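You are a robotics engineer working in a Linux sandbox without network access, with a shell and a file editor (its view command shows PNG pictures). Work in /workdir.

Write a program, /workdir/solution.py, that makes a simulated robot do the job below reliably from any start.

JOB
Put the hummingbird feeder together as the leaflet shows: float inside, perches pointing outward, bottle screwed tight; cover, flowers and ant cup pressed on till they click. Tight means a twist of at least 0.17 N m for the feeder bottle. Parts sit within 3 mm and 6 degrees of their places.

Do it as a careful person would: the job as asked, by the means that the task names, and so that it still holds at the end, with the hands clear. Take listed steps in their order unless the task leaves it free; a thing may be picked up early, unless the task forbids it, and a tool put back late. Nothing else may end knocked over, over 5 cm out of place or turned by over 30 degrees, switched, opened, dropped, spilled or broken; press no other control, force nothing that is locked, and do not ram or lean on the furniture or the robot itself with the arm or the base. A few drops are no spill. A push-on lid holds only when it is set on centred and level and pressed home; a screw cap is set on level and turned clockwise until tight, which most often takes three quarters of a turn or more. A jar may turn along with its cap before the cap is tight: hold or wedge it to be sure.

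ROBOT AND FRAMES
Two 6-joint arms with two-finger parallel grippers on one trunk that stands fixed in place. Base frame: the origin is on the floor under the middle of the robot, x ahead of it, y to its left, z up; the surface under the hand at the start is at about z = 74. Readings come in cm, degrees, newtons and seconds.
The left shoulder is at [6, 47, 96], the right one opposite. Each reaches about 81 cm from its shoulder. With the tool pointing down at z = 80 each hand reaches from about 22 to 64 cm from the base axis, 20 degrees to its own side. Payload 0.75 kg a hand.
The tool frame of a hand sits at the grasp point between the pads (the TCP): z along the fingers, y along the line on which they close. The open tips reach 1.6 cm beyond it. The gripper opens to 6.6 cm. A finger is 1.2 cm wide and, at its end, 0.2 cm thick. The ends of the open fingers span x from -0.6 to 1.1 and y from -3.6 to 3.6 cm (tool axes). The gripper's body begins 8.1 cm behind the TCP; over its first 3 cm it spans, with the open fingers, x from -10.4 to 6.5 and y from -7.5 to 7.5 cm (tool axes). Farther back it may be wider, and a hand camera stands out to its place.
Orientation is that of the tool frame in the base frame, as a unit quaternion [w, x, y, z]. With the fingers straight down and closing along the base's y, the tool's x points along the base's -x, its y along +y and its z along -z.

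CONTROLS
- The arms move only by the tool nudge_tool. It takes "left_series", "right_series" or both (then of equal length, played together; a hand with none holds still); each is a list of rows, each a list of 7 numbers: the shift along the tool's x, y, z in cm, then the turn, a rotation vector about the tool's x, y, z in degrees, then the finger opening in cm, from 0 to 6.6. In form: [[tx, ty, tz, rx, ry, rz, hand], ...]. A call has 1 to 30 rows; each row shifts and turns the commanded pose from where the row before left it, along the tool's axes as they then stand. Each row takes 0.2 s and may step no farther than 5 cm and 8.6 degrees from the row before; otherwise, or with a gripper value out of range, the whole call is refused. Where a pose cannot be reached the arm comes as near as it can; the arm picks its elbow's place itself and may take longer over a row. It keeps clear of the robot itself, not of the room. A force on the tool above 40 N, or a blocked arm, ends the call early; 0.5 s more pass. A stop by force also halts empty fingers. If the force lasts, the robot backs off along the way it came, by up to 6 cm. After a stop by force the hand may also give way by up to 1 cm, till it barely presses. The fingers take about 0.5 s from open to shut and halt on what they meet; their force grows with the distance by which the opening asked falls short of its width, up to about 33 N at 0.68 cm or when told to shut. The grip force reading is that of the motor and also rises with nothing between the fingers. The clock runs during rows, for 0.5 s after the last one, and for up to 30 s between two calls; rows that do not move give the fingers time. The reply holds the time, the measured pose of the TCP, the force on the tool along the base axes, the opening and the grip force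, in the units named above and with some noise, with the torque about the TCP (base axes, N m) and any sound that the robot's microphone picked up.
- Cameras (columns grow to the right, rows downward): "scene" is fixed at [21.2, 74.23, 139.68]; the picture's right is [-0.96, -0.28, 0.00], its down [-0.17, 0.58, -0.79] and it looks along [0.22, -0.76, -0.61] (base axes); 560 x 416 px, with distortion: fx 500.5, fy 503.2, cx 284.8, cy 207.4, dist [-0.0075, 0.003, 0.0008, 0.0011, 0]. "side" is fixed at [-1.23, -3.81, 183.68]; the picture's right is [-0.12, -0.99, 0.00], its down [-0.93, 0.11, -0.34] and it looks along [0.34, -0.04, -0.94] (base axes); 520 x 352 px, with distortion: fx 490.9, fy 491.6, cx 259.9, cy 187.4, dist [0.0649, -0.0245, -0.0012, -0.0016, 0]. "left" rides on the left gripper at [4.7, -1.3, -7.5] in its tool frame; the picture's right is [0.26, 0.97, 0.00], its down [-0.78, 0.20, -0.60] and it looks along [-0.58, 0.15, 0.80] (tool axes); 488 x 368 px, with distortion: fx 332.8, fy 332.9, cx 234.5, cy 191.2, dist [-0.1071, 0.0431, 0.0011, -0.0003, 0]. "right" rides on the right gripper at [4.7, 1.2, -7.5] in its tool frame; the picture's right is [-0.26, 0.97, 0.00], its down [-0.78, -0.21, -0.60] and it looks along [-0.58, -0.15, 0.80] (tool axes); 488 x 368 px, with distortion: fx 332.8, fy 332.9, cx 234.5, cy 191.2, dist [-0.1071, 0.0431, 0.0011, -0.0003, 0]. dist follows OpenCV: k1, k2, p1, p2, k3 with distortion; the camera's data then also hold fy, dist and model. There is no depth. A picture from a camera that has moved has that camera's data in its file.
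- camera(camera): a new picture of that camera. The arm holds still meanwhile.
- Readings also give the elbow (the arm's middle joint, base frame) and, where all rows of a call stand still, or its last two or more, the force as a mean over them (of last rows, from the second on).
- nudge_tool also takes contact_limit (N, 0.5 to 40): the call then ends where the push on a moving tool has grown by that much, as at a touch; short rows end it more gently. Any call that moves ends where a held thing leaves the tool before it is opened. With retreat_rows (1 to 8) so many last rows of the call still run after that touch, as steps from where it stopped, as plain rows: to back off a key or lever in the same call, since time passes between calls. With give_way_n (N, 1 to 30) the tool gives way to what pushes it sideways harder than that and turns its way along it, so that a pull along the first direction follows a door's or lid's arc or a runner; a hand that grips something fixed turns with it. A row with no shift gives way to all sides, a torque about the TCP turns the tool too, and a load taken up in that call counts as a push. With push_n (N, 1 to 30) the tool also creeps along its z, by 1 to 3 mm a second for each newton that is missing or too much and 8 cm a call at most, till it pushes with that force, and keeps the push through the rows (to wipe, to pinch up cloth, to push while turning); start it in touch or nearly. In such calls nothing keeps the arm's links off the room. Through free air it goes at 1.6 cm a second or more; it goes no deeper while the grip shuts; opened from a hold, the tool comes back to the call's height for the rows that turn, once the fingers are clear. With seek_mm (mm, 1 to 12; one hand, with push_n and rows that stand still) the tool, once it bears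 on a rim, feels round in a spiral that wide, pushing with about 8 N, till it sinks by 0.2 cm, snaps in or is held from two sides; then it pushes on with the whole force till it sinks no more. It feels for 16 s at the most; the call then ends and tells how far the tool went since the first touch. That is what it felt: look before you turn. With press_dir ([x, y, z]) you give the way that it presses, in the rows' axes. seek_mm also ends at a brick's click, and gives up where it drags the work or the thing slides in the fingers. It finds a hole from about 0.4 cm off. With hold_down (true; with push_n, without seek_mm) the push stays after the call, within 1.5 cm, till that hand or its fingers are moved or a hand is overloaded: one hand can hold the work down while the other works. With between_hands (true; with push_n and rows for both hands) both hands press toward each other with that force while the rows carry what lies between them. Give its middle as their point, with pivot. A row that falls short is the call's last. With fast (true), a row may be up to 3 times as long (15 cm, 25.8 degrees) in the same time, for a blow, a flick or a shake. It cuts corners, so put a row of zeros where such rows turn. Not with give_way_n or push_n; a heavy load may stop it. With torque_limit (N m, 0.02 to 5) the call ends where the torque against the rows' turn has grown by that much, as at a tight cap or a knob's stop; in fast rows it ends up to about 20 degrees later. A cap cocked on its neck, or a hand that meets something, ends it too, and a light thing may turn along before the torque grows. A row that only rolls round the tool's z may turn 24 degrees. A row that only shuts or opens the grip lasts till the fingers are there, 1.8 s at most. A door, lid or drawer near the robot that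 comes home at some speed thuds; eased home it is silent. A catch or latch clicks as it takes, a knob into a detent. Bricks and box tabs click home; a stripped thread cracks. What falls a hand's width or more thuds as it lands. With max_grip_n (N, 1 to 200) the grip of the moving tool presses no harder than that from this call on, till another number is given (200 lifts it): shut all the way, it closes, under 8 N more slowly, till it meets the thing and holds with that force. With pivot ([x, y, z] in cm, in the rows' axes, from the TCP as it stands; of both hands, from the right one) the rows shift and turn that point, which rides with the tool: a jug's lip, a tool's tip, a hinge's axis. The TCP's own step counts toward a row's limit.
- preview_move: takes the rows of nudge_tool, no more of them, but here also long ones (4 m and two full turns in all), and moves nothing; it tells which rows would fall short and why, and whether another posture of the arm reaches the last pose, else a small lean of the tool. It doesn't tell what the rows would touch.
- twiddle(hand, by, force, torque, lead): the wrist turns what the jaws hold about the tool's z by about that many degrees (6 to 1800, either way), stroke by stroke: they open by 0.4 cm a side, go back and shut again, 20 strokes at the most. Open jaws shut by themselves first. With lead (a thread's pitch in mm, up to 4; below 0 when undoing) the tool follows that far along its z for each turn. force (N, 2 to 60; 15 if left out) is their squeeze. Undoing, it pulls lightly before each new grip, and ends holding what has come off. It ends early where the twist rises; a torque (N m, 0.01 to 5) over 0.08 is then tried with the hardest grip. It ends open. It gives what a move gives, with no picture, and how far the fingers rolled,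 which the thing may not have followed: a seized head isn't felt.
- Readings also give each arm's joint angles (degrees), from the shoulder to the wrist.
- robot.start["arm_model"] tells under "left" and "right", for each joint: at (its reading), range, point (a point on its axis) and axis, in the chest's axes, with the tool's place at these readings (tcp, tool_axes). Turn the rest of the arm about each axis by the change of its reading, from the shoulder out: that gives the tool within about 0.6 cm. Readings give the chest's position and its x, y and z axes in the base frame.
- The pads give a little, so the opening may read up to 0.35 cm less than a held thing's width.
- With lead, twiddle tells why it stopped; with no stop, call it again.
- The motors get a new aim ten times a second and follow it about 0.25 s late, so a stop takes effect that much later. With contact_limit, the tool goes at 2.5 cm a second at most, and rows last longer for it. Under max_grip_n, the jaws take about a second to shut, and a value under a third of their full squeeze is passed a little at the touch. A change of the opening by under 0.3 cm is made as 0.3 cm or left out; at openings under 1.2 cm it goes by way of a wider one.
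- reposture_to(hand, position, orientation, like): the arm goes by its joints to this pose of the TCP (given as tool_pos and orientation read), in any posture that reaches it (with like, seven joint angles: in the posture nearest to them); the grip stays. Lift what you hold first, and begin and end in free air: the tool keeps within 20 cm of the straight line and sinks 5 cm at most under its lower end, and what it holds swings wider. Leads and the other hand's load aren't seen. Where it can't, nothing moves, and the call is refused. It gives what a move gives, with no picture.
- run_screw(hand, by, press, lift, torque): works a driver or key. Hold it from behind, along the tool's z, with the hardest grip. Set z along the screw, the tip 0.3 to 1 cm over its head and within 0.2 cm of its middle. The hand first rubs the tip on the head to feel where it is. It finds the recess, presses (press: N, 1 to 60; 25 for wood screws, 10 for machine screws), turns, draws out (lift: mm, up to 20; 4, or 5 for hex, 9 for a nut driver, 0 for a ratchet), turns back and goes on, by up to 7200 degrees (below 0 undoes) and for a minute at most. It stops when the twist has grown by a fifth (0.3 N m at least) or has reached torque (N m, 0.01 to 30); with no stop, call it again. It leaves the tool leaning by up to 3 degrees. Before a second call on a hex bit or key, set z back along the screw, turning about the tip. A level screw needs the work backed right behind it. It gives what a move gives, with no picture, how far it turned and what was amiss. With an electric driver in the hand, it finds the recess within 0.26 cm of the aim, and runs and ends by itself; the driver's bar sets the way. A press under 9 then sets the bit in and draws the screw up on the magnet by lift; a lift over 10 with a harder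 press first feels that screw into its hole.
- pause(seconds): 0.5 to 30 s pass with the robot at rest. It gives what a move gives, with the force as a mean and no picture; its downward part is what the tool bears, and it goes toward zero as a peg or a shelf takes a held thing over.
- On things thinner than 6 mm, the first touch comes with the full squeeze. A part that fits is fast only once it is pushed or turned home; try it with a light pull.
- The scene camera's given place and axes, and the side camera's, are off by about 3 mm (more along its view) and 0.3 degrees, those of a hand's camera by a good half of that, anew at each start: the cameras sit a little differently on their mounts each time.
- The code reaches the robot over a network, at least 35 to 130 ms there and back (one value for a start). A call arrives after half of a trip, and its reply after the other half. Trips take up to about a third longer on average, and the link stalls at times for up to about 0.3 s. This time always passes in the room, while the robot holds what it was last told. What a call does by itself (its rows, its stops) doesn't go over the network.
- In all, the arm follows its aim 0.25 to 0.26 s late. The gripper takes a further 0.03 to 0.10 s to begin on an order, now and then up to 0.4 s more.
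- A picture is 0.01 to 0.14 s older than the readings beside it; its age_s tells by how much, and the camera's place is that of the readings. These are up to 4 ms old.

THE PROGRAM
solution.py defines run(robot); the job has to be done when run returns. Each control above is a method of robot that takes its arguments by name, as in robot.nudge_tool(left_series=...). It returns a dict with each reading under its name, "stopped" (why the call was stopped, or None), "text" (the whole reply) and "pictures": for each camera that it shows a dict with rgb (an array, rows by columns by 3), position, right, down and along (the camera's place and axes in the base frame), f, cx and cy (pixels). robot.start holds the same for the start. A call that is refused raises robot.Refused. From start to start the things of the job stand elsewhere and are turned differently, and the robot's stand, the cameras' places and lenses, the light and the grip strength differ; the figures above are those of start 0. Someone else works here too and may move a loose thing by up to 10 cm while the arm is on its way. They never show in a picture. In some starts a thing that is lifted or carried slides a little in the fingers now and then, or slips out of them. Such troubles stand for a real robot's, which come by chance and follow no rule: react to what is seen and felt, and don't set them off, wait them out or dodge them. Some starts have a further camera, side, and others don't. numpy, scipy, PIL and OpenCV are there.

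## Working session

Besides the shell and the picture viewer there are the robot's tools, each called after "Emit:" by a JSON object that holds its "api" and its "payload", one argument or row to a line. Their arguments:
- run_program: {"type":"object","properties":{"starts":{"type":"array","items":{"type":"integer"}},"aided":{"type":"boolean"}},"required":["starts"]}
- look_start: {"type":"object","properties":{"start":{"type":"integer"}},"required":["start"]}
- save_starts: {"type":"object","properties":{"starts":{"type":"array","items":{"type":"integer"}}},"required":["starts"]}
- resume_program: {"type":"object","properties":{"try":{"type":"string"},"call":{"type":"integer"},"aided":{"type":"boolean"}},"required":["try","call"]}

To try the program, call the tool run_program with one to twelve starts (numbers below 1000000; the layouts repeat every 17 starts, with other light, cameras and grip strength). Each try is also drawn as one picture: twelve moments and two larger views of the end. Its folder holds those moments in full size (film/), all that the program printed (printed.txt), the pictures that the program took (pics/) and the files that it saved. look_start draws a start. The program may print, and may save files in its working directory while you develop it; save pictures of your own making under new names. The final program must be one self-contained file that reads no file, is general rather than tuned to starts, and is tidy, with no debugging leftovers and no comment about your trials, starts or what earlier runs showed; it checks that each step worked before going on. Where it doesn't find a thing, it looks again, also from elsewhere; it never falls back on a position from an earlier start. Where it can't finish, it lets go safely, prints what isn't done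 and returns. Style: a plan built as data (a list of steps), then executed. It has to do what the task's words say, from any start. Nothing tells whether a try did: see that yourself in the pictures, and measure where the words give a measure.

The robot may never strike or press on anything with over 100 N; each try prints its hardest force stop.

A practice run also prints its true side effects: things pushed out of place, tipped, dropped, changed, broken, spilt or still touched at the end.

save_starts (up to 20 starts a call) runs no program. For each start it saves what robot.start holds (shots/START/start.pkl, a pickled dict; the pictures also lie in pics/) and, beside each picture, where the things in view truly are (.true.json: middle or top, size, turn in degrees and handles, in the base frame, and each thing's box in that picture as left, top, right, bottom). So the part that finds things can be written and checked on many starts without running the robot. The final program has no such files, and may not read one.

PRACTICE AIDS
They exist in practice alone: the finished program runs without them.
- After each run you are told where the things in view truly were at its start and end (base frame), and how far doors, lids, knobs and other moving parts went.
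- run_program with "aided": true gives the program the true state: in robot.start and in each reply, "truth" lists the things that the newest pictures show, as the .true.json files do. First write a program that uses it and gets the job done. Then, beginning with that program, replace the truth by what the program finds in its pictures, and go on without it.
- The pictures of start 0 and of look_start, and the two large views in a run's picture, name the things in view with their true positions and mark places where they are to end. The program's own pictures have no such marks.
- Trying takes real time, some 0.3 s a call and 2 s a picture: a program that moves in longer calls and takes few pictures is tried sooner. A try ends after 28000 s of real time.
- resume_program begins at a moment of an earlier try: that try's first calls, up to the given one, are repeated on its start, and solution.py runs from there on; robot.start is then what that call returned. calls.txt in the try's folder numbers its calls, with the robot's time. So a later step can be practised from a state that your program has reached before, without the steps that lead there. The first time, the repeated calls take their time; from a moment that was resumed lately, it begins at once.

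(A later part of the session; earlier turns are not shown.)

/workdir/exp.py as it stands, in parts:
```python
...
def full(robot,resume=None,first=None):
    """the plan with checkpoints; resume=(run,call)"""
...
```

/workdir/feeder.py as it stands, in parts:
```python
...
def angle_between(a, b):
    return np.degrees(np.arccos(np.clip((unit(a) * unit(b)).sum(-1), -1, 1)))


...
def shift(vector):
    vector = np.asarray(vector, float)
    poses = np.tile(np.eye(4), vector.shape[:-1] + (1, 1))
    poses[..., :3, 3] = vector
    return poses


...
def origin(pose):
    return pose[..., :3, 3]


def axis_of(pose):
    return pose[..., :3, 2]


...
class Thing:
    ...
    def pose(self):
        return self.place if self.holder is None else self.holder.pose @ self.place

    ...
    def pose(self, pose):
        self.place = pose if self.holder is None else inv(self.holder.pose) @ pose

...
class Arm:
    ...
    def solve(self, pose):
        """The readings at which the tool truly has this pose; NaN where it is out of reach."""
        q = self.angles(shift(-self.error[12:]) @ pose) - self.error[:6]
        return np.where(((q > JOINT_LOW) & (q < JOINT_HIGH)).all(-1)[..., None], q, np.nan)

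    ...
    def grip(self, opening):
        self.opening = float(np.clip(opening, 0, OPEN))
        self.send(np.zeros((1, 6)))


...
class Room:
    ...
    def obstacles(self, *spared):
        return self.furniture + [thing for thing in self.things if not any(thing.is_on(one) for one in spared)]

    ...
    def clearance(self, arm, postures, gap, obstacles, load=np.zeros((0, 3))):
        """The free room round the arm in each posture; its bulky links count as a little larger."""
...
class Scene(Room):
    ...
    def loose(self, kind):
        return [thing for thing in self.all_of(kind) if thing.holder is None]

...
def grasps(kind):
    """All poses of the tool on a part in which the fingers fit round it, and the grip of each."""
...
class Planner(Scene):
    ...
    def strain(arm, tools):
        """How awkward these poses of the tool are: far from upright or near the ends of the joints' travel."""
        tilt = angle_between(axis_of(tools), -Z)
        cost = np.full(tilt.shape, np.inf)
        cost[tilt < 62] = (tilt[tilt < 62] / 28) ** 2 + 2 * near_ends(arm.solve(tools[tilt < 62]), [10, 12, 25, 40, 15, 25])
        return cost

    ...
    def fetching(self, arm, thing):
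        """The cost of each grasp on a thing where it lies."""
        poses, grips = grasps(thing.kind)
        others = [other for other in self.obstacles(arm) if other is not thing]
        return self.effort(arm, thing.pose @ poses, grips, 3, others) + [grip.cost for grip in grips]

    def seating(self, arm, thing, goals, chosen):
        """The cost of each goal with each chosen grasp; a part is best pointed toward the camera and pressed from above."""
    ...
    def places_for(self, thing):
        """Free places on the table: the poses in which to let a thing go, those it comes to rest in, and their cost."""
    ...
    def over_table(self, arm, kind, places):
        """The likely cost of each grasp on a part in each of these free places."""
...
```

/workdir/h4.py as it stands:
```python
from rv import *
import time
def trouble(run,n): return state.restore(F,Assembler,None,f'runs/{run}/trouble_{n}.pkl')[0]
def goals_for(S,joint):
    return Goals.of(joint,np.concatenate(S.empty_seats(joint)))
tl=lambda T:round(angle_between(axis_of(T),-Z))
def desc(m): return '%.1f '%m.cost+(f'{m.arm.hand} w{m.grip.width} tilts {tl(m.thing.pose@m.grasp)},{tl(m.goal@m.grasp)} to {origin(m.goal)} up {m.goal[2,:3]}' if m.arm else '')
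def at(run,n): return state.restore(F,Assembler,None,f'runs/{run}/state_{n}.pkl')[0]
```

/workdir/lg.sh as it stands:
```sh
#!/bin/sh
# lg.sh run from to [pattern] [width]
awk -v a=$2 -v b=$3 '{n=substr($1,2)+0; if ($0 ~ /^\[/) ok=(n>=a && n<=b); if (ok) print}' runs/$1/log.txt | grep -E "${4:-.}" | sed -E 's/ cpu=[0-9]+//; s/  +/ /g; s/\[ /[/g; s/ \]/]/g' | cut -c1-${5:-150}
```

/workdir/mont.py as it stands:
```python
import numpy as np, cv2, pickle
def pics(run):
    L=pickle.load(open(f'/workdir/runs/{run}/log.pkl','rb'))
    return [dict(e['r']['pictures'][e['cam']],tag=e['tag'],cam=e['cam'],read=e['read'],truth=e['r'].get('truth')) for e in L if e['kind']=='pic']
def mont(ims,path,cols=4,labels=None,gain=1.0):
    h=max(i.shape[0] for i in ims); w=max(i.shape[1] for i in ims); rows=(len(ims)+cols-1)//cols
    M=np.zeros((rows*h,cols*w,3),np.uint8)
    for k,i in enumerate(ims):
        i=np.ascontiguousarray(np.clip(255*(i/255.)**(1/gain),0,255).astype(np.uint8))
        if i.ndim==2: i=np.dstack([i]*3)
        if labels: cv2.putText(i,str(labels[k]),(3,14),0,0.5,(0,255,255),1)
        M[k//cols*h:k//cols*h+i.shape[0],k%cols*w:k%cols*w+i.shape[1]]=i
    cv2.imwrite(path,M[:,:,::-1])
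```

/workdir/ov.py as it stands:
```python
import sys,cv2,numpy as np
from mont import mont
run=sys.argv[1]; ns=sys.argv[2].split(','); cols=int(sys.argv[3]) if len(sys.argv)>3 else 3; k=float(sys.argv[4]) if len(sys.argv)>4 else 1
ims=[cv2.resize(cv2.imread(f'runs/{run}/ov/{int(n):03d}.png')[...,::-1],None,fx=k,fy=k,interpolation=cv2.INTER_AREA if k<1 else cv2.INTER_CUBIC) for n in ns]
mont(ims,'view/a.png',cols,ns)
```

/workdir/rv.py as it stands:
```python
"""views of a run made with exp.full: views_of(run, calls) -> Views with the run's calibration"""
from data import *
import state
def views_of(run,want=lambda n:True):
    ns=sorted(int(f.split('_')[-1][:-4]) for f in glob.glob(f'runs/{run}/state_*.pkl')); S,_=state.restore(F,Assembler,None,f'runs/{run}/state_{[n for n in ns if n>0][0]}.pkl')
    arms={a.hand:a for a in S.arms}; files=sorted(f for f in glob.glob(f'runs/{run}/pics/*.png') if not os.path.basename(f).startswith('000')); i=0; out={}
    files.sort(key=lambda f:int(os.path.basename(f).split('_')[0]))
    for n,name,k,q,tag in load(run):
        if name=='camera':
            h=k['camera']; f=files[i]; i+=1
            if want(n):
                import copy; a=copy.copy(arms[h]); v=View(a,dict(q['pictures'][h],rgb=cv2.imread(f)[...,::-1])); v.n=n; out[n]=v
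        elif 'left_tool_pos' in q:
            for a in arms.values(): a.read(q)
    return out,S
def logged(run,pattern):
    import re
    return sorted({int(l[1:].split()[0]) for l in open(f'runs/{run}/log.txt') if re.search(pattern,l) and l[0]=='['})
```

Emit:
{"api": "run_program", "payload": {
  "starts": [148,153,154,155,156,157,158,159,160,161,162,166],
  "aided": true
}}

```text
start 148: the program ran to its end; ended at 898 s after 672 calls; force stops 0; side effects: none; picture: runs/038_start148/film.png
truly, at the start (base frame, cm): feeder base middle [50.4, 1.0, 75.3], turned 21.0 degrees; feeder float middle [37.9, 20.1, 74.9], turned -156.0 degrees; feeder perch middle [36.0, -3.9, 74.5], turned 97.0 degrees; feeder perch middle [75.8, -27.9, 74.5], turned -8.0 degrees; feeder perch middle [37.0, -40.4, 74.5], turned -144.0 degrees; feeder perch middle [37.2, -15.3, 74.5], turned 7.0 degrees; feeder cover middle [43.8, 41.5, 75.5], turned 44.0 degrees; feeder flower middle [51.4, 27.9, 75.2], turned 165.0 degrees; feeder flower middle [54.7, 16.9, 75.2], turned -77.0 degrees; feeder flower middle [60.5, 41.6, 75.2], turned 127.0 degrees; feeder flower middle [52.9, 21.6, 75.2], turned -24.0 degrees; feeder bottle middle [49.5, -42.4, 76.6], turned 159.0 degrees; ant cup middle [53.1, -29.4, 75.9], turned 95.0 degrees; perch block middle [43.5, -23.0, 74.9], turned -90.0 degrees; flower block middle [58.5, 29.0, 74.8], turned -90.0 degrees; bottle block middle [57.5, -16.0, 74.9], turned -90.0 degrees
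truly, at the end (base frame, cm): feeder base middle [40.4, 8.5, 75.3], turned -7.0 degrees; feeder float middle [40.4, 8.4, 75.3], turned 92.0 degrees; feeder perch middle [39.3, -0.4, 75.8], turned -97.0 degrees; feeder perch middle [49.2, 7.4, 75.8], turned -7.0 degrees; feeder perch middle [31.6, 9.6, 75.8], turned 173.0 degrees; feeder perch middle [41.5, 17.3, 75.8], turned 83.0 degrees; feeder cover middle [40.4, 8.5, 77.5], turned 83.0 degrees; feeder flower middle [41.0, 12.7, 77.5], turned -7.0 degrees; feeder flower middle [44.6, 8.0, 77.5], turned 156.0 degrees; feeder flower middle [39.9, 4.1, 77.5], turned -62.0 degrees; feeder flower middle [36.2, 9.0, 77.5], turned 10.0 degrees; feeder bottle middle [40.4, 8.5, 83.5], turned -1.0 degrees; ant cup middle [40.4, 8.5, 90.8], turned -100.0 degrees; perch block middle [43.5, -23.0, 74.9], turned -90.0 degrees
done

start 153: the program ran to its end; ended at 1168 s after 805 calls; force stops 0; side effects: none; picture: runs/038_start153/film.png
truly, at the start (base frame, cm): feeder base middle [45.8, -6.9, 75.3], turned -83.0 degrees; feeder float middle [41.9, 9.2, 74.9], turned 128.0 degrees; feeder perch middle [31.2, -39.0, 74.5], turned -101.0 degrees; feeder perch middle [37.9, -20.2, 74.5], turned 6.0 degrees; feeder perch middle [50.9, -55.8, 74.5], turned -142.0 degrees; feeder perch middle [32.6, -3.4, 74.5], turned 55.0 degrees; feeder cover middle [41.9, 23.2, 75.5], turned 104.0 degrees; feeder flower middle [48.9, 35.3, 75.2], turned 138.0 degrees; feeder flower middle [59.0, 25.7, 75.2], turned 126.0 degrees; feeder flower middle [30.3, 4.8, 75.2], turned 102.0 degrees; feeder flower middle [33.2, 12.2, 75.2], turned -74.0 degrees; feeder bottle middle [54.4, -22.3, 80.3], turned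 -103.0 degrees; ant cup middle [56.1, -32.6, 75.9], turned 24.0 degrees; perch block middle [38.5, -33.0, 74.9], turned -90.0 degrees; bottle block middle [54.4, -22.3, 74.9], turned -103.0 degrees; flower block middle [53.5, 19.0, 74.8], turned -90.0 degrees
truly, at the end (base frame, cm): feeder base middle [36.0, 9.2, 75.3], turned 139.0 degrees; feeder perch middle [29.3, 15.0, 75.8], turned 139.0 degrees; feeder perch middle [41.9, 15.9, 75.8], turned 49.0 degrees; feeder perch middle [42.8, 3.3, 75.8], turned -41.0 degrees; feeder perch middle [30.2, 2.4, 75.8], turned -131.0 degrees; feeder cover middle [36.0, 9.2, 77.5], turned 47.0 degrees; feeder flower middle [39.1, 6.2, 77.5], turned -151.0 degrees; feeder flower middle [33.1, 6.1, 77.5], turned 64.0 degrees; feeder flower middle [38.9, 12.3, 77.5], turned 154.0 degrees; feeder flower middle [33.0, 12.1, 77.5], turned -6.0 degrees; feeder bottle middle [36.0, 9.2, 83.5], turned 1.0 degrees; ant cup middle [36.0, 9.2, 90.8], turned 108.0 degrees; perch block middle [38.5, -33.0, 74.9], turned -90.0 degrees
done

start 154: the program ran to its end; ended at 896 s after 645 calls; force stops 0; side effects: none; picture: runs/038_start154/film.png
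truly, at the start (base frame, cm): feeder base middle [44.1, 11.1, 75.3], turned -143.0 degrees; feeder float middle [28.2, 27.6, 74.9], turned 3.0 degrees; feeder perch middle [39.3, -3.4, 74.5], turned 109.0 degrees; feeder perch middle [31.0, -28.9, 74.5], turned -120.0 degrees; feeder perch middle [37.9, -27.2, 74.5], turned 90.0 degrees; feeder perch middle [26.7, -7.1, 74.5], turned 126.0 degrees; feeder cover middle [35.6, 40.7, 75.5], turned 52.0 degrees; feeder flower middle [49.1, 27.0, 75.2], turned 31.0 degrees; feeder flower middle [59.2, 45.8, 75.2], turned -112.0 degrees; feeder flower middle [38.0, 27.4, 75.2], turned 26.0 degrees; feeder flower middle [41.2, 53.0, 75.2], turned -92.0 degrees; feeder bottle middle [54.2, -16.3, 76.6], turned 53.0 degrees; ant cup middle [41.9, -13.6, 75.9], turned -2.0 degrees; perch block middle [33.5, -13.0, 74.9], turned -90.0 degrees; bottle block middle [47.5, -6.0, 74.9], turned -90.0 degrees; flower block middle [48.5, 39.0, 74.8], turned -90.0 degrees
truly, at the end (base frame, cm): feeder base middle [31.3, 7.0, 75.3], turned 58.0 degrees; feeder float middle [31.3, 7.0, 75.3], turned 59.0 degrees; feeder perch middle [26.7, -0.6, 75.8], turned -122.0 degrees; feeder perch middle [38.9, 2.2, 75.8], turned -32.0 degrees; feeder perch middle [23.8, 11.7, 75.8], turned 148.0 degrees; feeder perch middle [36.0, 14.5, 75.8], turned 58.0 degrees; feeder cover middle [31.3, 7.0, 77.5], turned -121.0 degrees; feeder flower middle [29.0, 3.4, 77.5], turned 132.0 degrees; feeder flower middle [33.6, 10.7, 77.5], turned 23.0 degrees; feeder flower middle [34.9, 4.7, 77.5], turned -139.0 degrees; feeder flower middle [27.7, 9.3, 77.5], turned 59.0 degrees; feeder bottle middle [31.3, 7.0, 83.5], turned 11.0 degrees; ant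 cup middle [31.3, 7.0, 90.8], turned -76.0 degrees; flower block middle [48.5, 39.0, 74.8], turned -90.0 degrees
done

start 155: the program ran to its end; ended at 925 s after 695 calls; force stops 0; side effects: none; picture: runs/038_start155/film.png
truly, at the start (base frame, cm): feeder base middle [37.4, 5.3, 75.3], turned -41.0 degrees; feeder float middle [26.9, 22.0, 74.9], turned 103.0 degrees; feeder perch middle [40.2, -13.2, 74.5], turned 153.0 degrees; feeder perch middle [26.5, -42.9, 74.5], turned -131.0 degrees; feeder perch middle [25.3, -23.2, 74.5], turned -164.0 degrees; feeder perch middle [25.5, -16.7, 74.5], turned -143.0 degrees; feeder cover middle [35.4, 36.1, 75.5], turned 20.0 degrees; feeder flower middle [59.1, 37.5, 75.2], turned -178.0 degrees; feeder flower middle [57.1, 33.1, 75.2], turned 2.0 degrees; feeder flower middle [37.0, 49.0, 75.2], turned -70.0 degrees; feeder flower middle [37.4, 22.8, 75.2], turned 157.0 degrees; feeder bottle middle [56.5, -25.8, 76.6], turned 93.0 degrees; ant cup middle [42.2, -25.0, 75.9], turned -108.0 degrees; flower block middle [48.5, 29.0, 74.8], turned -90.0 degrees; perch block middle [33.5, -23.0, 74.9], turned -90.0 degrees; bottle block middle [47.5, -16.0, 74.9], turned -90.0 degrees
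truly, at the end (base frame, cm): feeder base middle [30.4, -1.2, 75.3], turned 71.0 degrees; feeder float middle [30.4, -1.3, 75.3], turned 47.0 degrees; feeder perch middle [21.9, 1.6, 75.8], turned 162.0 degrees; feeder perch middle [38.8, -4.1, 75.8], turned -19.0 degrees; feeder perch middle [27.5, -9.7, 75.8], turned -109.0 degrees; feeder perch middle [33.2, 7.2, 75.8], turned 72.0 degrees; feeder cover middle [30.4, -1.2, 77.5], turned 71.0 degrees; feeder flower middle [34.4, -2.7, 77.5], turned -143.0 degrees; feeder flower middle [31.9, 2.8, 77.5], turned 17.0 degrees; feeder flower middle [29.0, -5.4, 77.5], turned -72.0 degrees; feeder flower middle [26.4, 0.1, 77.5], turned -18.0 degrees; feeder bottle middle [30.4, -1.2, 83.5], turned 74.0 degrees; ant cup middle [30.4, -1.2, 90.8], turned -103.0 degrees; perch block middle [33.5, -23.0, 74.9], turned -90.0 degrees; flower block middle [48.5, 29.0, 74.8], turned -90.0 degrees
done

start 156: the program ran to its end; ended at 984 s after 693 calls; force stops 0; side effects: none; picture: runs/038_start156/film.png
truly, at the start (base frame, cm): feeder base middle [27.8, 12.6, 75.3], turned 1.0 degrees; feeder float middle [29.3, 37.2, 74.9], turned 129.0 degrees; feeder perch middle [21.7, -19.2, 74.5], turned -53.0 degrees; feeder perch middle [55.5, -17.0, 74.5], turned -7.0 degrees; feeder perch middle [46.9, -27.9, 74.5], turned -38.0 degrees; feeder perch middle [39.5, -28.6, 74.5], turned -76.0 degrees; feeder cover middle [28.5, 48.8, 75.5], turned 169.0 degrees; feeder flower middle [45.6, 24.6, 75.2], turned -152.0 degrees; feeder flower middle [37.1, 34.9, 75.2], turned -82.0 degrees; feeder flower middle [22.1, 24.1, 75.2], turned 88.0 degrees; feeder flower middle [36.0, 24.7, 75.2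], turned 11.0 degrees; feeder bottle middle [42.1, -7.7, 80.3], turned -118.0 degrees; ant cup middle [44.5, -17.7, 75.9], turned 115.0 degrees; bottle block middle [42.1, -7.7, 74.9], turned -118.0 degrees; perch block middle [28.5, -13.0, 74.9], turned -90.0 degrees; flower block middle [43.5, 39.0, 74.8], turned -90.0 degrees
truly, at the end (base frame, cm): feeder base middle [32.0, 10.4, 75.3], turned -127.0 degrees; feeder float middle [32.1, 10.4, 75.3], turned 16.0 degrees; feeder perch middle [24.9, 15.8, 75.8], turned 143.0 degrees; feeder perch middle [37.4, 17.5, 75.8], turned 52.0 degrees; feeder perch middle [39.1, 4.9, 75.8], turned -37.0 degrees; feeder perch middle [26.6, 3.3, 75.8], turned -128.0 degrees; feeder cover middle [32.0, 10.4, 77.5], turned 52.0 degrees; feeder flower middle [34.7, 13.8, 77.5], turned 17.0 degrees; feeder flower middle [28.7, 13.0, 77.5], turned -37.0 degrees; feeder flower middle [29.3, 7.0, 77.5], turned 160.0 degrees; feeder flower middle [35.4, 7.7, 77.5], turned -146.0 degrees; feeder bottle middle [32.0, 10.4, 83.5], turned -163.0 degrees; ant cup middle [32.0, 10.4, 90.8], turned -45.0 degrees; flower block middle [43.5, 39.0, 74.8], turned -90.0 degrees
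done

start 157: the program ran to its end; ended at 940 s after 695 calls; force stops 0; side effects: none; picture: runs/038_start157/film.png
truly, at the start (base frame, cm): feeder base middle [43.7, -3.5, 75.3], turned 88.0 degrees; feeder float middle [49.0, 10.8, 74.9], turned -24.0 degrees; feeder perch middle [27.0, 6.6, 74.5], turned -105.0 degrees; feeder perch middle [40.4, -45.3, 74.5], turned 2.0 degrees; feeder perch middle [28.8, -11.8, 74.5], turned 159.0 degrees; feeder perch middle [24.8, -20.8, 74.5], turned 104.0 degrees; feeder cover middle [33.2, 29.7, 75.5], turned -89.0 degrees; feeder flower middle [35.9, 19.2, 75.2], turned 115.0 degrees; feeder flower middle [48.3, 43.5, 75.2], turned 45.0 degrees; feeder flower middle [54.2, 28.2, 75.2], turned -95.0 degrees; feeder flower middle [53.8, 18.9, 75.2], turned -3.0 degrees; feeder bottle middle [43.6, -19.0, 80.3], turned -65.0 degrees; ant cup middle [41.2, -33.1, 75.9], turned 3.0 degrees; bottle block middle [43.6, -19.0, 74.9], turned -65.0 degrees; perch block middle [33.5, -28.0, 74.9], turned -90.0 degrees; flower block middle [48.5, 24.0, 74.8], turned -90.0 degrees
truly, at the end (base frame, cm): feeder base middle [38.5, 3.7, 75.3], turned 62.0 degrees; feeder float middle [38.5, 3.8, 75.3], turned -79.0 degrees; feeder perch middle [46.4, -0.4, 75.8], turned -28.0 degrees; feeder perch middle [30.6, 7.9, 75.8], turned 152.0 degrees; feeder perch middle [34.3, -4.2, 75.8], turned -118.0 degrees; feeder perch middle [42.6, 11.7, 75.8], turned 63.0 degrees; feeder cover middle [38.5, 3.7, 77.5], turned -26.0 degrees; feeder flower middle [40.4, 7.7, 77.5], turned 82.0 degrees; feeder flower middle [42.4, 1.8, 77.5], turned -27.0 degrees; feeder flower middle [36.6, -0.1, 77.5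], turned -8.0 degrees; feeder flower middle [34.7, 5.6, 77.5], turned -26.0 degrees; feeder bottle middle [38.5, 3.7, 83.5], turned -139.0 degrees; ant cup middle [38.5, 3.7, 90.8], turned -58.0 degrees; perch block middle [33.5, -28.0, 74.9], turned -90.0 degrees
done

start 158: the program ran to its end; ended at 1048 s after 785 calls; force stops 0; side effects: none; picture: runs/038_start158/film.png
truly, at the start (base frame, cm): feeder base middle [52.9, 8.3, 75.3], turned -172.0 degrees; feeder float middle [41.6, 22.5, 74.9], turned -140.0 degrees; feeder perch middle [64.0, -17.1, 74.5], turned 114.0 degrees; feeder perch middle [57.1, -21.2, 74.5], turned 124.0 degrees; feeder perch middle [38.3, 0.5, 74.5], turned 70.0 degrees; feeder perch middle [47.6, -35.5, 74.5], turned -55.0 degrees; feeder cover middle [44.6, 41.2, 75.5], turned 76.0 degrees; feeder flower middle [35.1, 12.9, 75.2], turned 157.0 degrees; feeder flower middle [59.1, 22.1, 75.2], turned -22.0 degrees; feeder flower middle [63.9, 41.1, 75.2], turned 82.0 degrees; feeder flower middle [49.4, 25.3, 75.2], turned 13.0 degrees; feeder bottle middle [58.4, -9.1, 80.3], turned -84.0 degrees; ant cup middle [57.8, -34.9, 75.9], turned -175.0 degrees; perch block middle [43.5, -18.0, 74.9], turned -90.0 degrees; bottle block middle [58.4, -9.1, 74.9], turned -84.0 degrees; flower block middle [58.5, 34.0, 74.8], turned -90.0 degrees
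truly, at the end (base frame, cm): feeder base middle [52.4, 54.4, 75.3], turned 178.0 degrees; feeder perch middle [61.4, 54.0, 75.8], turned -2.0 degrees; feeder perch middle [52.0, 45.5, 75.8], turned -94.0 degrees; feeder perch middle [52.8, 63.3, 75.8], turned 88.0 degrees; feeder perch middle [43.6, 54.7, 75.8], turned 178.0 degrees; feeder cover middle [52.4, 54.4, 77.5], turned 88.0 degrees; feeder flower middle [56.7, 54.2, 77.5], turned -147.0 degrees; feeder flower middle [52.6, 58.7, 77.5], turned 125.0 degrees; feeder flower middle [48.2, 54.6, 77.5], turned 53.0 degrees; feeder flower middle [52.2, 50.1, 77.5], turned 160.0 degrees; feeder bottle middle [52.4, 54.4, 83.5], turned 104.0 degrees; ant cup middle [52.4, 54.4, 90.8], turned -108.0 degrees; flower block middle [58.5, 34.0, 74.8], turned -90.0 degrees
done

start 159: the program ran to its end; ended at 860 s after 670 calls; force stops 0; side effects: none; picture: runs/038_start159/film.png
truly, at the start (base frame, cm): feeder base middle [35.4, -2.6, 75.3], turned -44.0 degrees; feeder float middle [28.2, 24.0, 74.9], turned -13.0 degrees; feeder perch middle [57.5, -25.1, 74.5], turned 6.0 degrees; feeder perch middle [33.6, -45.9, 74.5], turned -98.0 degrees; feeder perch middle [26.7, -18.7, 74.5], turned 174.0 degrees; feeder perch middle [25.7, -40.5, 74.5], turned -120.0 degrees; feeder cover middle [34.7, 36.8, 75.5], turned -164.0 degrees; feeder flower middle [46.2, 37.9, 75.2], turned 45.0 degrees; feeder flower middle [37.6, 14.0, 75.2], turned -71.0 degrees; feeder flower middle [51.7, 11.7, 75.2], turned -112.0 degrees; feeder flower middle [51.8, 3.9, 75.2], turned 110.0 degrees; feeder bottle middle [62.3, -37.2, 76.6], turned -41.0 degrees; ant cup middle [63.9, -27.1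, 75.9], turned -175.0 degrees; perch block middle [33.5, -28.0, 74.9], turned -90.0 degrees; flower block middle [48.5, 24.0, 74.8], turned -90.0 degrees; bottle block middle [47.5, -21.0, 74.9], turned -90.0 degrees
truly, at the end (base frame, cm): feeder base middle [36.1, -2.1, 75.3], turned -35.0 degrees; feeder float middle [36.1, -2.1, 75.3], turned 44.0 degrees; feeder perch middle [28.8, 3.1, 75.8], turned 144.0 degrees; feeder perch middle [30.9, -9.4, 75.8], turned -126.0 degrees; feeder perch middle [43.3, -7.3, 75.8], turned -36.0 degrees; feeder perch middle [41.2, 5.2, 75.8], turned 55.0 degrees; feeder cover middle [36.1, -2.1, 77.5], turned -36.0 degrees; feeder flower middle [39.6, -4.6, 77.5], turned 36.0 degrees; feeder flower middle [32.6, 0.5, 77.5], turned 54.0 degrees; feeder flower middle [33.5, -5.6, 77.5], turned -144.0 degrees; feeder flower middle [38.6, 1.5, 77.5], turned 53.0 degrees; feeder bottle middle [36.1, -2.1, 83.5], turned 30.0 degrees; ant cup middle [36.1, -2.1, 90.8], turned -65.0 degrees; perch block middle [33.5, -28.0, 74.9], turned -90.0 degrees
done

start 160: the program ran to its end; ended at 870 s after 647 calls; force stops 0; side effects: none; picture: runs/038_start160/film.png
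truly, at the start (base frame, cm): feeder base middle [46.5, 9.0, 75.3], turned -90.0 degrees; feeder float middle [44.8, 22.1, 74.9], turned 121.0 degrees; feeder perch middle [58.8, 2.5, 74.5], turned 80.0 degrees; feeder perch middle [30.5, 7.1, 74.5], turned 154.0 degrees; feeder perch middle [40.9, -34.8, 74.5], turned 0.0 degrees; feeder perch middle [31.4, -10.5, 74.5], turned 81.0 degrees; feeder cover middle [38.6, 41.4, 75.5], turned -123.0 degrees; feeder flower middle [62.3, 41.3, 75.2], turned 26.0 degrees; feeder flower middle [31.6, 24.5, 75.2], turned -2.0 degrees; feeder flower middle [55.0, 22.3, 75.2], turned -41.0 degrees; feeder flower middle [58.8, 29.8, 75.2], turned -77.0 degrees; feeder bottle middle [70.4, -25.6, 76.6], turned -1.0 degrees; ant cup middle [50.5, -22.3, 75.9], turned 107.0 degrees; flower block middle [53.5, 34.0, 74.8], turned -90.0 degrees; perch block middle [38.5, -18.0, 74.9], turned -90.0 degrees; bottle block middle [52.5, -11.0, 74.9], turned -90.0 degrees
truly, at the end (base frame, cm): feeder base middle [54.9, -43.2, 75.3], turned 98.0 degrees; feeder float middle [54.9, -43.3, 75.3], turned 84.0 degrees; feeder perch middle [46.0, -44.5, 75.8], turned -172.0 degrees; feeder perch middle [56.0, -52.1, 75.8], turned -83.0 degrees; feeder perch middle [53.6, -34.4, 75.8], turned 98.0 degrees; feeder perch middle [63.7, -42.1, 75.8], turned 8.0 degrees; feeder cover middle [54.9, -43.2, 77.5], turned 8.0 degrees; feeder flower middle [50.6, -43.9, 77.5], turned -101.0 degrees; feeder flower middle [55.5, -47.5, 77.5], turned -10.0 degrees; feeder flower middle [59.2, -42.6, 77.5], turned 26.0 degrees; feeder flower middle [54.2, -38.9, 77.5], turned 135.0 degrees; feeder bottle middle [54.9, -43.2, 83.5], turned -126.0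 degrees; ant cup middle [54.9, -43.2, 90.8], turned -129.0 degrees; flower block middle [53.5, 34.0, 74.8], turned -90.0 degrees
done

start 161: the program ran to its end; ended at 1046 s after 841 calls; force stops 0; side effects: none; picture: runs/038_start161/film.png
truly, at the start (base frame, cm): feeder base middle [41.1, 2.2, 75.3], turned 107.0 degrees; feeder float middle [45.8, 16.4, 74.9], turned 2.0 degrees; feeder perch middle [56.7, 11.2, 74.5], turned 68.0 degrees; feeder perch middle [29.5, -17.9, 75.5], turned -52.0 degrees; feeder perch middle [40.1, -40.4, 74.5], turned 15.0 degrees; feeder perch middle [55.7, -24.3, 74.5], turned 150.0 degrees; feeder cover middle [34.9, 30.4, 75.5], turned -85.0 degrees; feeder flower middle [33.7, 18.0, 75.2], turned 107.0 degrees; feeder flower middle [35.7, 43.8, 75.2], turned -4.0 degrees; feeder flower middle [44.9, 35.3, 75.2], turned -63.0 degrees; feeder flower middle [63.8, 43.9, 75.2], turned -117.0 degrees; feeder bottle middle [57.5, -4.9, 76.6], turned 70.0 degrees; ant cup middle [59.2, -34.1, 75.9], turned 161.0 degrees; perch block middle [36.4, -22.7, 74.9], turned -89.0 degrees; flower block middle [53.5, 29.0, 74.8], turned -90.0 degrees; bottle block middle [52.5, -16.0, 74.9], turned -90.0 degrees
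truly, at the end (base frame, cm): feeder base middle [34.4, 1.5, 75.3], turned -35.0 degrees; feeder float middle [34.4, 1.5, 75.3], turned 72.0 degrees; feeder perch middle [39.5, 8.9, 75.8], turned 56.0 degrees; feeder perch middle [27.2, 6.6, 75.8], turned 145.0 degrees; feeder perch middle [41.8, -3.5, 75.8], turned -34.0 degrees; feeder perch middle [29.3, -5.8, 75.8], turned -126.0 degrees; feeder cover middle [34.4, 1.5, 77.5], turned -124.0 degrees; feeder flower middle [37.9, -0.9, 77.5], turned -143.0 degrees; feeder flower middle [32.0, -2.1, 77.5], turned -90.0 degrees; feeder flower middle [36.9, 5.0, 77.5], turned -89.0 degrees; feeder flower middle [30.9, 3.9, 77.5], turned -88.0 degrees; feeder bottle middle [34.4, 1.5, 83.5], turned 151.0 degrees; ant cup middle [34.4, 1.5, 90.8], turned -63.0 degrees; perch block middle [36.4, -22.7, 74.9], turned -89.0 degrees; flower block middle [53.5, 29.0, 74.8], turned -90.0 degrees
done

start 162: the program ran to its end; ended at 413 s after 270 calls; force stops 0; side effects: none; picture: runs/038_start162/film.png
truly, at the start (base frame, cm): feeder base middle [40.2, 19.8, 75.3], turned -92.0 degrees; feeder float middle [46.2, 61.9, 74.9], turned 80.0 degrees; feeder perch middle [58.2, -9.3, 74.5], turned 98.0 degrees; feeder perch middle [27.6, -11.6, 75.3], turned -17.0 degrees; feeder perch middle [27.0, 5.0, 74.5], turned -91.0 degrees; feeder perch middle [40.7, -11.3, 74.5], turned 139.0 degrees; feeder cover middle [38.0, 50.1, 75.5], turned -177.0 degrees; feeder flower middle [33.2, 36.1, 75.2], turned -61.0 degrees; feeder flower middle [63.0, 45.2, 75.2], turned -115.0 degrees; feeder flower middle [27.4, 18.2, 75.2], turned 38.0 degrees; feeder flower middle [52.5, 24.9, 75.2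], turned 61.0 degrees; feeder bottle middle [44.1, 0.8, 80.3], turned -74.0 degrees; ant cup middle [51.5, -15.8, 75.9], turned 176.0 degrees; perch block middle [31.2, -9.6, 74.9], turned -105.0 degrees; bottle block middle [44.1, 0.8, 74.9], turned -74.0 degrees; flower block middle [48.5, 44.0, 74.8], turned -90.0 degrees
truly, at the end (base frame, cm): feeder base middle [40.5, 19.6, 75.3], turned -92.0 degrees; feeder float middle [40.4, 19.6, 75.3], turned -52.0 degrees; feeder perch middle [58.2, -9.3, 74.5], turned 98.0 degrees; feeder perch middle [27.6, -11.6, 75.3], turned -17.0 degrees; feeder perch middle [27.0, 5.0, 74.5], turned -91.0 degrees; feeder perch middle [40.7, -11.3, 74.5], turned 139.0 degrees; feeder cover middle [40.5, 19.6, 77.5], turned -92.0 degrees; feeder flower middle [36.1, 19.8, 77.5], turned 142.0 degrees; feeder flower middle [40.4, 15.3, 77.5], turned -1.0 degrees; feeder flower middle [25.6, 20.2, 74.8], turned 18.0 degrees; feeder flower middle [40.6, 23.8, 77.5], turned -92.0 degrees; feeder bottle middle [44.1, 0.8, 80.3], turned -74.0 degrees; ant cup middle [51.5, -15.8, 75.9], turned 176.0 degrees; bottle block middle [44.1, 0.8, 74.9], turned -74.0 degrees; perch block middle [31.2, -9.6, 74.9], turned -105.0 degrees; flower block middle [48.5, 44.0, 74.8], turned -90.0 degrees
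CRASH press flower 4 on           ^^^^^^^^^^^^^^^^^^^^^^^^^^^^
RuntimeError: enough

start 166: the program ran to its end; ended at 1076 s after 871 calls; force stops 0; side effects: none; picture: runs/038_start166/film.png
truly, at the start (base frame, cm): feeder base middle [29.9, 0.7, 75.3], turned 114.0 degrees; feeder float middle [45.3, 10.7, 74.9], turned -96.0 degrees; feeder perch middle [40.7, -38.8, 74.5], turned 24.0 degrees; feeder perch middle [22.5, -24.1, 74.5], turned -88.0 degrees; feeder perch middle [23.0, -36.9, 74.5], turned 3.0 degrees; feeder perch middle [43.7, -30.2, 74.5], turned 171.0 degrees; feeder cover middle [32.9, 24.1, 75.5], turned 172.0 degrees; feeder flower middle [27.1, 45.8, 75.2], turned -110.0 degrees; feeder flower middle [21.9, 21.3, 75.2], turned 124.0 degrees; feeder flower middle [41.2, 41.8, 75.2], turned 88.0 degrees; feeder flower middle [46.1, 5.0, 75.2], turned 46.0 degrees; feeder bottle middle [46.4, -4.7, 76.6], turned -152.0 degrees; ant cup middle [62.2, -26.1, 75.9], turned 89.0 degrees; flower block middle [43.5, 29.0, 74.8], turned -90.0 degrees; perch block middle [28.5, -23.0, 74.9], turned -90.0 degrees; feeder leaflet middle [61.9, 4.0, 87.3], turned -90.0 degrees
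truly, at the end (base frame, cm): feeder base middle [30.4, 1.4, 75.3], turned 113.0 degrees; feeder float middle [30.4, 1.4, 75.3], turned -123.0 degrees; feeder perch middle [38.7, 4.9, 75.8], turned 23.0 degrees; feeder perch middle [22.2, -2.1, 75.8], turned -157.0 degrees; feeder perch middle [33.9, -6.8, 75.8], turned -67.0 degrees; feeder perch middle [27.0, 9.7, 75.8], turned 113.0 degrees; feeder cover middle [30.4, 1.4, 77.5], turned -68.0 degrees; feeder flower middle [32.1, -2.6, 77.5], turned -50.0 degrees; feeder flower middle [28.8, 5.3, 77.5], turned -86.0 degrees; feeder flower middle [34.5, 3.1, 77.5], turned 24.0 degrees; feeder flower middle [26.5, -0.2, 77.5], turned 94.0 degrees; feeder bottle middle [30.4, 1.4, 83.5], turned 158.0 degrees; ant cup middle [30.4, 1.4, 90.8], turned 68.0 degrees; flower block middle [43.5, 29.0, 74.8], turned -90.0 degrees; perch block middle [28.5, -23.0, 74.9], turned -90.0 degrees
done
```

```bash
cd /workdir; grep -H PRINT runs/038_*/log.txt | cut -c10-150; ./lg.sh 038_start162 195 275 "STEP|MOVE|PRINT|SINK|locate|measure|sits|send|grip" 230
```

```text
start155/log.txt:[181 t=279 cpu=26] PRINT   the left arm was stopped: stopped in row 7 (left hand): the held thing left the tool; the command
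start157/log.txt:[607 t=814 cpu=70] PRINT   the right arm was stopped: stopped in row 7 (right hand): the held thing left the tool; the comma
start162/log.txt:[183 t=275 cpu=24] PRINT   the left arm was stopped: stopped in row 6 (left hand): the held thing left the tool; the command
start162/log.txt:[258 t=375 cpu=38] PRINT   no hand can bring the flower to its place
start162/log.txt:[262 t=387 cpu=47] PRINT   no hand can bring the flower to its place
start162/log.txt:[266 t=400 cpu=56] PRINT   no hand can bring the flower to its place
start162/log.txt:[270 t=413 cpu=66] PRINT   no hand can bring the flower to its place
start166/log.txt:[301 t=418 cpu=39] PRINT   the right arm was stopped: stopped in row 4 (right hand): the held thing left the tool; the comma
[196 t=291] grip left 2.32 [-0.7 -0.5 2.3] 32.0
[198 t=293] measure_held flower 0.88/83 [-0.03 0.08 0.1 -0.71 -0.2 0.04] ERR [-0.2 0.4 -0.2] tilt 1/1
[200 t=298] measure_held flower 0.86/66 [0.04 0.05 0.06 -0.11 0.57 0.02] ERR [-0.2 0.4 -0.2] tilt 2/3
[200 t=298] locate feeder 0.943493638675635 [-0.02 0.06 0.01 -0.04 0.04 0.44] score 0.94 share 0.91 pts 367 ERR [-0.1 0.4 0.1] tilt 0/0
[203 t=301] measure_held flower 0.89/85 [-0.01 0.01 0.04 0.1 -0.48 -0.01] ERR [-0.1 0.4 -0.1] tilt 1/2
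[203 t=301] locate feeder 0.890306744943804 [0.04 0.01 0.02 -0.08 0.18 -0.29] score 0.89 share 0.79 pts 185 ERR [-0.1 0.4 0.1] tilt 0/0
[221 t=318] SINK -0.14 snapped 1 -0.15,0.12,1.22/-2,2,-0 0.05,-0.10,1.05/-1,0,0 -0.02,-0.08,0.82/-2,2,1 -0.04,-0.08,0.70/-0,0,1 0.02,-0.08,0.64/-2,1,6 0.02,-0.08,0.63/-3,2,8 -0.17,0.06,0.24/-2,2,-0 -0.09,-0.01,0.01/-1,1,3 -0.01,-0
[224 t=321] STEP 6 press flower 3 on
[224 t=321] MOVE next_move 4.8 flower left w 2.48 tilts 30 30 from [62.73 45.92 75.23] up [-0. -0. 1.] to [40.31 15.75 76.29] 
[227 t=332] locate flower 0.9321901528013583 [0.08 0.03 -0.07 0.15 0.23 -1.74] score 0.93 share 0.93 pts 88 ERR [-0.2 0.7 -0.] tilt 0/0
[230 t=334] locate flower 0.9100817207224043 [-0.03 0.01 -0.02 0.29 0.23 0.47] score 0.91 share 0.87 pts 186 ERR [-0.2 0.7 -0.] tilt 1/0
[232 t=336] grip left 2.32 [-1.8 0.2 1.3] 31.8
[234 t=337] measure_held flower 0.83/78 [-0.02 -0. 0.05 0.07 -0.1 0.] ERR [-0.3 0.8 -0.1] tilt 1/0
[237 t=347] measure_held flower 0.91/86 [0.01 0.03 0.05 -0.15 0.07 -0.34] ERR [-0.3 0.5 -0.] tilt 3/4
[237 t=347] locate feeder 0.9572707697806853 [-0.05 -0.05 -0.05 0.13 -0.11 0.09] score 0.96 share 0.95 pts 313 ERR [-0.2 0.4 0.1] tilt 0/0
[240 t=349] measure_held flower 0.93/87 [-0. 0.01 0.03 -0.14 0.07 0.01] ERR [-0.3 0.5 -0.1] tilt 0/1
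[240 t=349] locate feeder 0.8913405888471098 [0.02 0.02 0. -0.01 -0.11 -0.07] score 0.89 share 0.86 pts 166 ERR [-0.1 0.4 0.1] tilt 0/0
[250 t=359] SINK -0.03 snapped 1 -0.03,0.10,1.20/-1,1,0 -0.09,0.08,0.80/0,-1,2 -0.10,0.03,0.37/-1,1,0 -0.04,0.01,0.09/-3,3,6 -0.02,0.00,0.07/-4,4,9 -0.02,0.01,0.06/-3,2,11 -0.01,0.02,0.06/-3,2,12 -0.02,0.01,0.05/-1,2,12 -0.07,0.07
[253 t=362] STEP 7 press flower 4 on
[253 t=362] MOVE next_move inf
[253 t=362] MOVE next_move inf
[253 t=362] MOVE next_move inf
[253 t=362] MOVE next_move inf
[253 t=362] MOVE next_move inf
[253 t=362] MOVE clearing inf
[256 t=372] locate flower 0.7812815596037073 [0.05 -0.02 -0.04 -0.71 -0.44 1.44] score 0.78 share 0.71 pts 60 ERR [-0.1 0.2 -0.] tilt 68/68
[258 t=375] locate flower 0.8452179361447095 [0.02 -0.05 0.07 0.87 0.18 -0.39] score 0.85 share 0.83 pts 139 ERR [-0.1 0.2 0.1] tilt 67/68
[258 t=375] MOVE better_site inf
[258 t=375] PRINT no hand can bring the flower to its place
[258 t=375] MOVE next_move inf
[258 t=375] MOVE next_move inf
[258 t=375] MOVE next_move inf
[258 t=375] MOVE next_move inf
[258 t=375] MOVE next_move inf
[258 t=375] MOVE clearing inf
[260 t=384] locate flower 0.9040601300108342 [-0.02 -0.04 -0.09 -0.49 0.02 -0.2] score 0.90 share 0.93 pts 74 ERR [-0.1 0.1 -0.1] tilt 67/68
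[262 t=387] locate flower 0.8673801268731249 [-0.02 0.05 0.05 0.98 0.59 -0.57] score 0.87 share 0.88 pts 134 ERR [-0.1 0.2 0.] tilt 66/68
[262 t=387] MOVE better_site inf
[262 t=387] PRINT no hand can bring the flower to its place
[262 t=387] MOVE next_move inf
[262 t=387] MOVE next_move inf
[262 t=387] MOVE next_move inf
[262 t=387] MOVE next_move inf
[262 t=387] MOVE next_move inf
[262 t=387] MOVE clearing inf
[264 t=397] locate flower 0.8441661013116237 [0.07 0.08 -0.04 -0.88 -0.39 0.62] score 0.84 share 0.85 pts 82 ERR [-0.1 0.3 -0.] tilt 67/68
[266 t=400] locate flower 0.781855813436156 [-0.03 -0.06 0.13 -0.29 -0.29 0.88] score 0.78 share 0.72 pts 127 ERR [-0.1 0.2 0.1] tilt 68/68
[266 t=400] MOVE better_site inf
[266 t=400] PRINT no hand can bring the flower to its place
[266 t=400] MOVE next_move inf
[266 t=400] MOVE next_move inf
[266 t=400] MOVE next_move inf
[266 t=400] MOVE next_move inf
[266 t=400] MOVE next_move inf
[266 t=400] MOVE clearing inf
[268 t=411] locate flower 0.8948327243392018 [-0.04 -0.09 -0.07 -0.22 -0.2 -1.3] score 0.89 share 0.92 pts 72 ERR [-0.1 0.1 0.] tilt 68/68
[270 t=413] locate flower 0.8052223476600548 [0.01 0.06 0.13 0.41 0.13 0.19] score 0.81 share 0.77 pts 153 ERR [-0.1 0.2 0.2] tilt 68/68
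[270 t=413] MOVE better_site inf
[270 t=413] PRINT no hand can bring the flower to its place
```

```bash
cd /workdir && cat > k10.py <<'E'
from h4 import *
S=trouble('038_start162',258); f=S.loose(FLOWER)[0]; print(f.centre,axis_of(f.pose),'shunned',[origin(p) for p in S.shunned])
poses,grips=grasps(FLOWER); tools=f.pose@poses
for arm in S.arms:
    c=S.fetching(arm,f); print(arm.hand,'finite',np.isfinite(c).sum(),'strain finite',np.isfinite(S.strain(arm,tools)).sum())
    for i in np.argsort(c)[:min(5,np.isfinite(c).sum())]: print('  ',c[i].round(1),grips[i].width,tl(tools[i]),arm.solve(tools[i]))
    st=S.strain(arm,tools); import collections; why=collections.Counter()
    for i in np.flatnonzero(np.isfinite(st)):
        q=arm.solve(np.array([tools[i],tools[i]@shift(-2*Z),tools[i]@shift(-5*Z),shift(3*Z)@tools[i]]))
        if np.isnan(q).any(): why[grips[i].width,'reach']+=1; continue
        r=sorted((float(S.clearance(arm,q,grips[i].gap,[o]).min()),o.kind.name) for o in S.obstacles(arm) if o is not f)[0]
        why[grips[i].width,r[1] if r[0]<=.1 else 'ok']+=1
    print(why)
E
python k10.py; python ov.py 038_start162 256,258,260 3
```

```text
[25.5  20.36 74.85] [-0.4   0.83  0.39] shunned [array([44.39, 19.88, 79.5 ])]
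left finite 8 strain finite 200
   1.8 2.54 8 [-54.86  24.62 120.86   1.06  40.74   4.55]
   2.0 2.54 1 [-54.04  21.23 126.99  -0.73  30.59   6.75]
   2.2 2.54 23 [-56.12  32.95 108.22   2.79  59.97   2.44]
   2.3 2.54 16 [-55.54  28.57 114.59   2.09  50.51   3.25]
   2.3 2.54 31 [-56.6   37.67 101.8    3.31  69.16   1.91]
Counter({(2.48, 'platform'): 43, (2.54, 'platform'): 39, (2.48, 'table'): 28, (2.54, 'table'): 20, (2.48, 'reach'): 16, (2.54, 'reach'): 13, (2.48, 'feeder'): 7, (1.42, 'platform'): 7, (2.54, 'ok'): 6, (2.54, 'feeder'): 5, (1.42, 'feeder'): 5, (1.42, 'table'): 4, (2.48, 'flower'): 2, (1.42, 'ok'): 2, (2.48, 'bottle'): 1, (2.54, 'flower'): 1, (1.42, 'bottle'): 1})
right finite 0 strain finite 8
Counter({(2.48, 'platform'): 3, (2.48, 'table'): 2, (1.42, 'platform'): 2, (2.54, 'platform'): 1})
```

View /workdir/view/a.png

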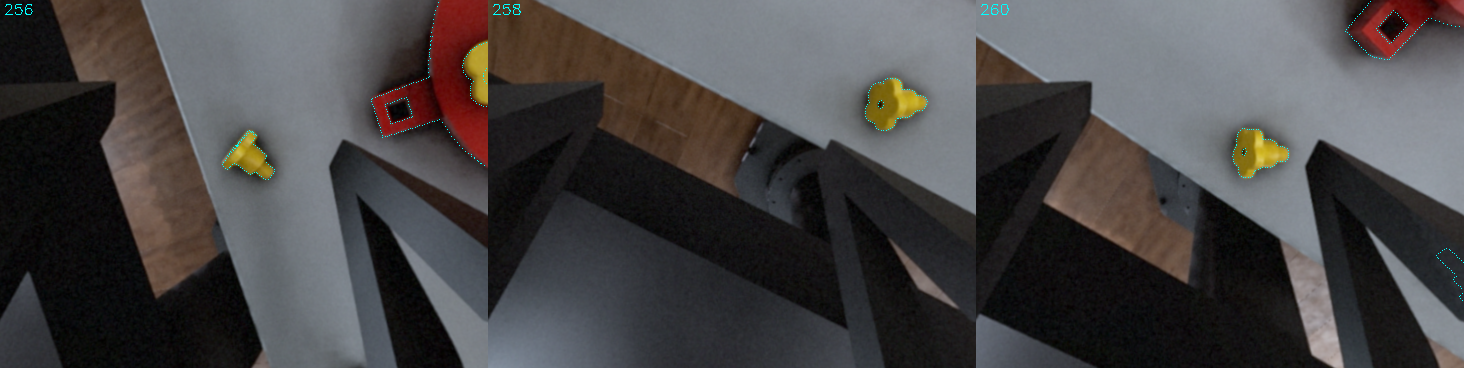

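```bash
cd /workdir && cat > k11.py <<'E'
from h4 import *
S=trouble('038_start162',258); thing=S.loose(FLOWER)[0]; goals=goals_for(S,FLOWER_IN_COVER); self=S
poses,grips=grasps(FLOWER)
*places, penalty = self.places_for(thing)
print(len(penalty),'places',np.unique(origin(places[1])[:,:2].round(-1),axis=0).tolist())
firm, seat = np.flatnonzero([grip.firm for grip in grips]), np.full((2, len(grips)), np.inf)
for k, arm in enumerate(self.arms): seat[k, firm] = self.seating(arm, thing, goals, firm).min(0)
ang=np.round(angle_between(axis_of(poses),-Z))
def summ(c): return {int(a):round(float(c[...,ang==a].min()),1) for a in np.unique(ang) if np.isfinite(c[...,ang==a].min())}
print('grasp angles',np.unique(ang))
print('seat',summ(seat[0]),summ(seat[1]))
fetch=np.array([self.fetching(arm, thing) for arm in self.arms]); print('fetch',[(int(ang[i]),grips[i].width,round(fetch[0,i],1)) for i in np.flatnonzero(np.isfinite(fetch[0]))])
put, take = np.float32([[self.over_table(arm, thing.kind, each) for arm in self.arms] for each in places])
n=len(FLOWER.drops)
for d in range(n):
    print('drop',d,FLOWER.drops[d][0][2,:3],'put',summ(put[:,d::n]),'\n     take',summ(take[:,d::n]), '\n     with fetch',(fetch[:,None]+put[:,d::n]).min())
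E
python k11.py
```

```text
288 places [[30.0, 0.0], [30.0, 10.0], [30.0, 20.0], [40.0, -30.0], [40.0, -20.0], [40.0, 10.0], [50.0, -20.0]]
grasp angles [  0.   7.   8.  15.  22.  23.  30.  37.  38.  45.  52.  53.  60.  67.  68.  75.  82.  83.  90.  97.  98. 105. 112. 113. 120. 127. 128. 135. 142. 143. 150. 157. 158. 165. 172. 173. 180.]
seat {0: 0.1, 7: 0.2, 8: 0.2, 15: 0.6, 22: 1.3, 23: 1.3, 30: 2.5, 37: 4.6, 38: 4.6, 45: 8.0, 52: 14.3, 53: 14.3, 60: 22.0} {}
fetch [(105, 2.54, np.float64(3.0)), (97, 2.54, np.float64(2.3)), (90, 2.54, np.float64(2.2)), (82, 2.54, np.float64(2.3)), (75, 2.54, np.float64(1.8)), (67, 2.54, np.float64(2.0)), (105, 1.42, np.float64(4.9)), (97, 1.42, np.float64(4.2))]
drop 0 [0. 0. 1.] put {0: 1.5, 7: 1.6, 8: 1.6, 15: 1.8, 22: 2.1, 23: 2.1, 30: 2.6, 37: 3.3, 38: 3.3, 45: 4.1, 52: 5.0, 53: 5.0} 
     take {0: 1.5, 7: 1.6, 8: 1.6, 15: 1.8, 22: 2.1, 23: 2.1, 30: 2.6, 37: 3.3, 38: 3.3, 45: 4.1, 52: 5.0, 53: 5.0} 
     with fetch inf
drop 1 [-0.75  0.54  0.37] put {23: 4.1, 30: 3.3, 38: 2.7, 45: 2.2, 53: 1.8, 60: 1.6, 68: 1.5, 75: 1.6, 83: 1.8, 90: 2.1, 98: 2.6, 105: 3.2, 113: 4.0, 120: 4.9} 
     take {23: 4.1, 30: 3.3, 38: 2.7, 45: 2.2, 53: 1.8, 60: 1.6, 68: 1.5, 75: 1.6, 83: 1.8, 90: 2.1, 98: 2.6, 105: 3.2, 113: 4.0, 120: 4.9} 
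     with fetch inf
drop 2 [-0.  0. -1.] put {127: 5.0, 128: 5.0, 135: 4.1, 142: 3.3, 143: 3.3, 150: 2.6, 157: 2.1, 158: 2.1, 165: 1.8, 172: 1.6, 173: 1.6, 180: 1.5} 
     take {127: 5.0, 128: 5.0, 135: 4.1, 142: 3.3, 143: 3.3, 150: 2.6, 157: 2.1, 158: 2.1, 165: 1.8, 172: 1.6, 173: 1.6, 180: 1.5} 
     with fetch inf
drop 3 [-0.8   0.58 -0.14] put {53: 4.1, 60: 3.3, 68: 2.7, 75: 2.2, 83: 1.8, 90: 1.6, 98: 1.5, 105: 1.6, 113: 1.8, 120: 2.1, 128: 2.6, 135: 3.2, 143: 4.0, 150: 4.9} 
     take {23: 4.1, 30: 3.3, 38: 2.7, 45: 2.2, 53: 1.8, 60: 1.6, 68: 1.5, 75: 1.6, 83: 1.8, 90: 2.1, 98: 2.6, 105: 3.2, 113: 4.0, 120: 4.9} 
     with fetch inf
```

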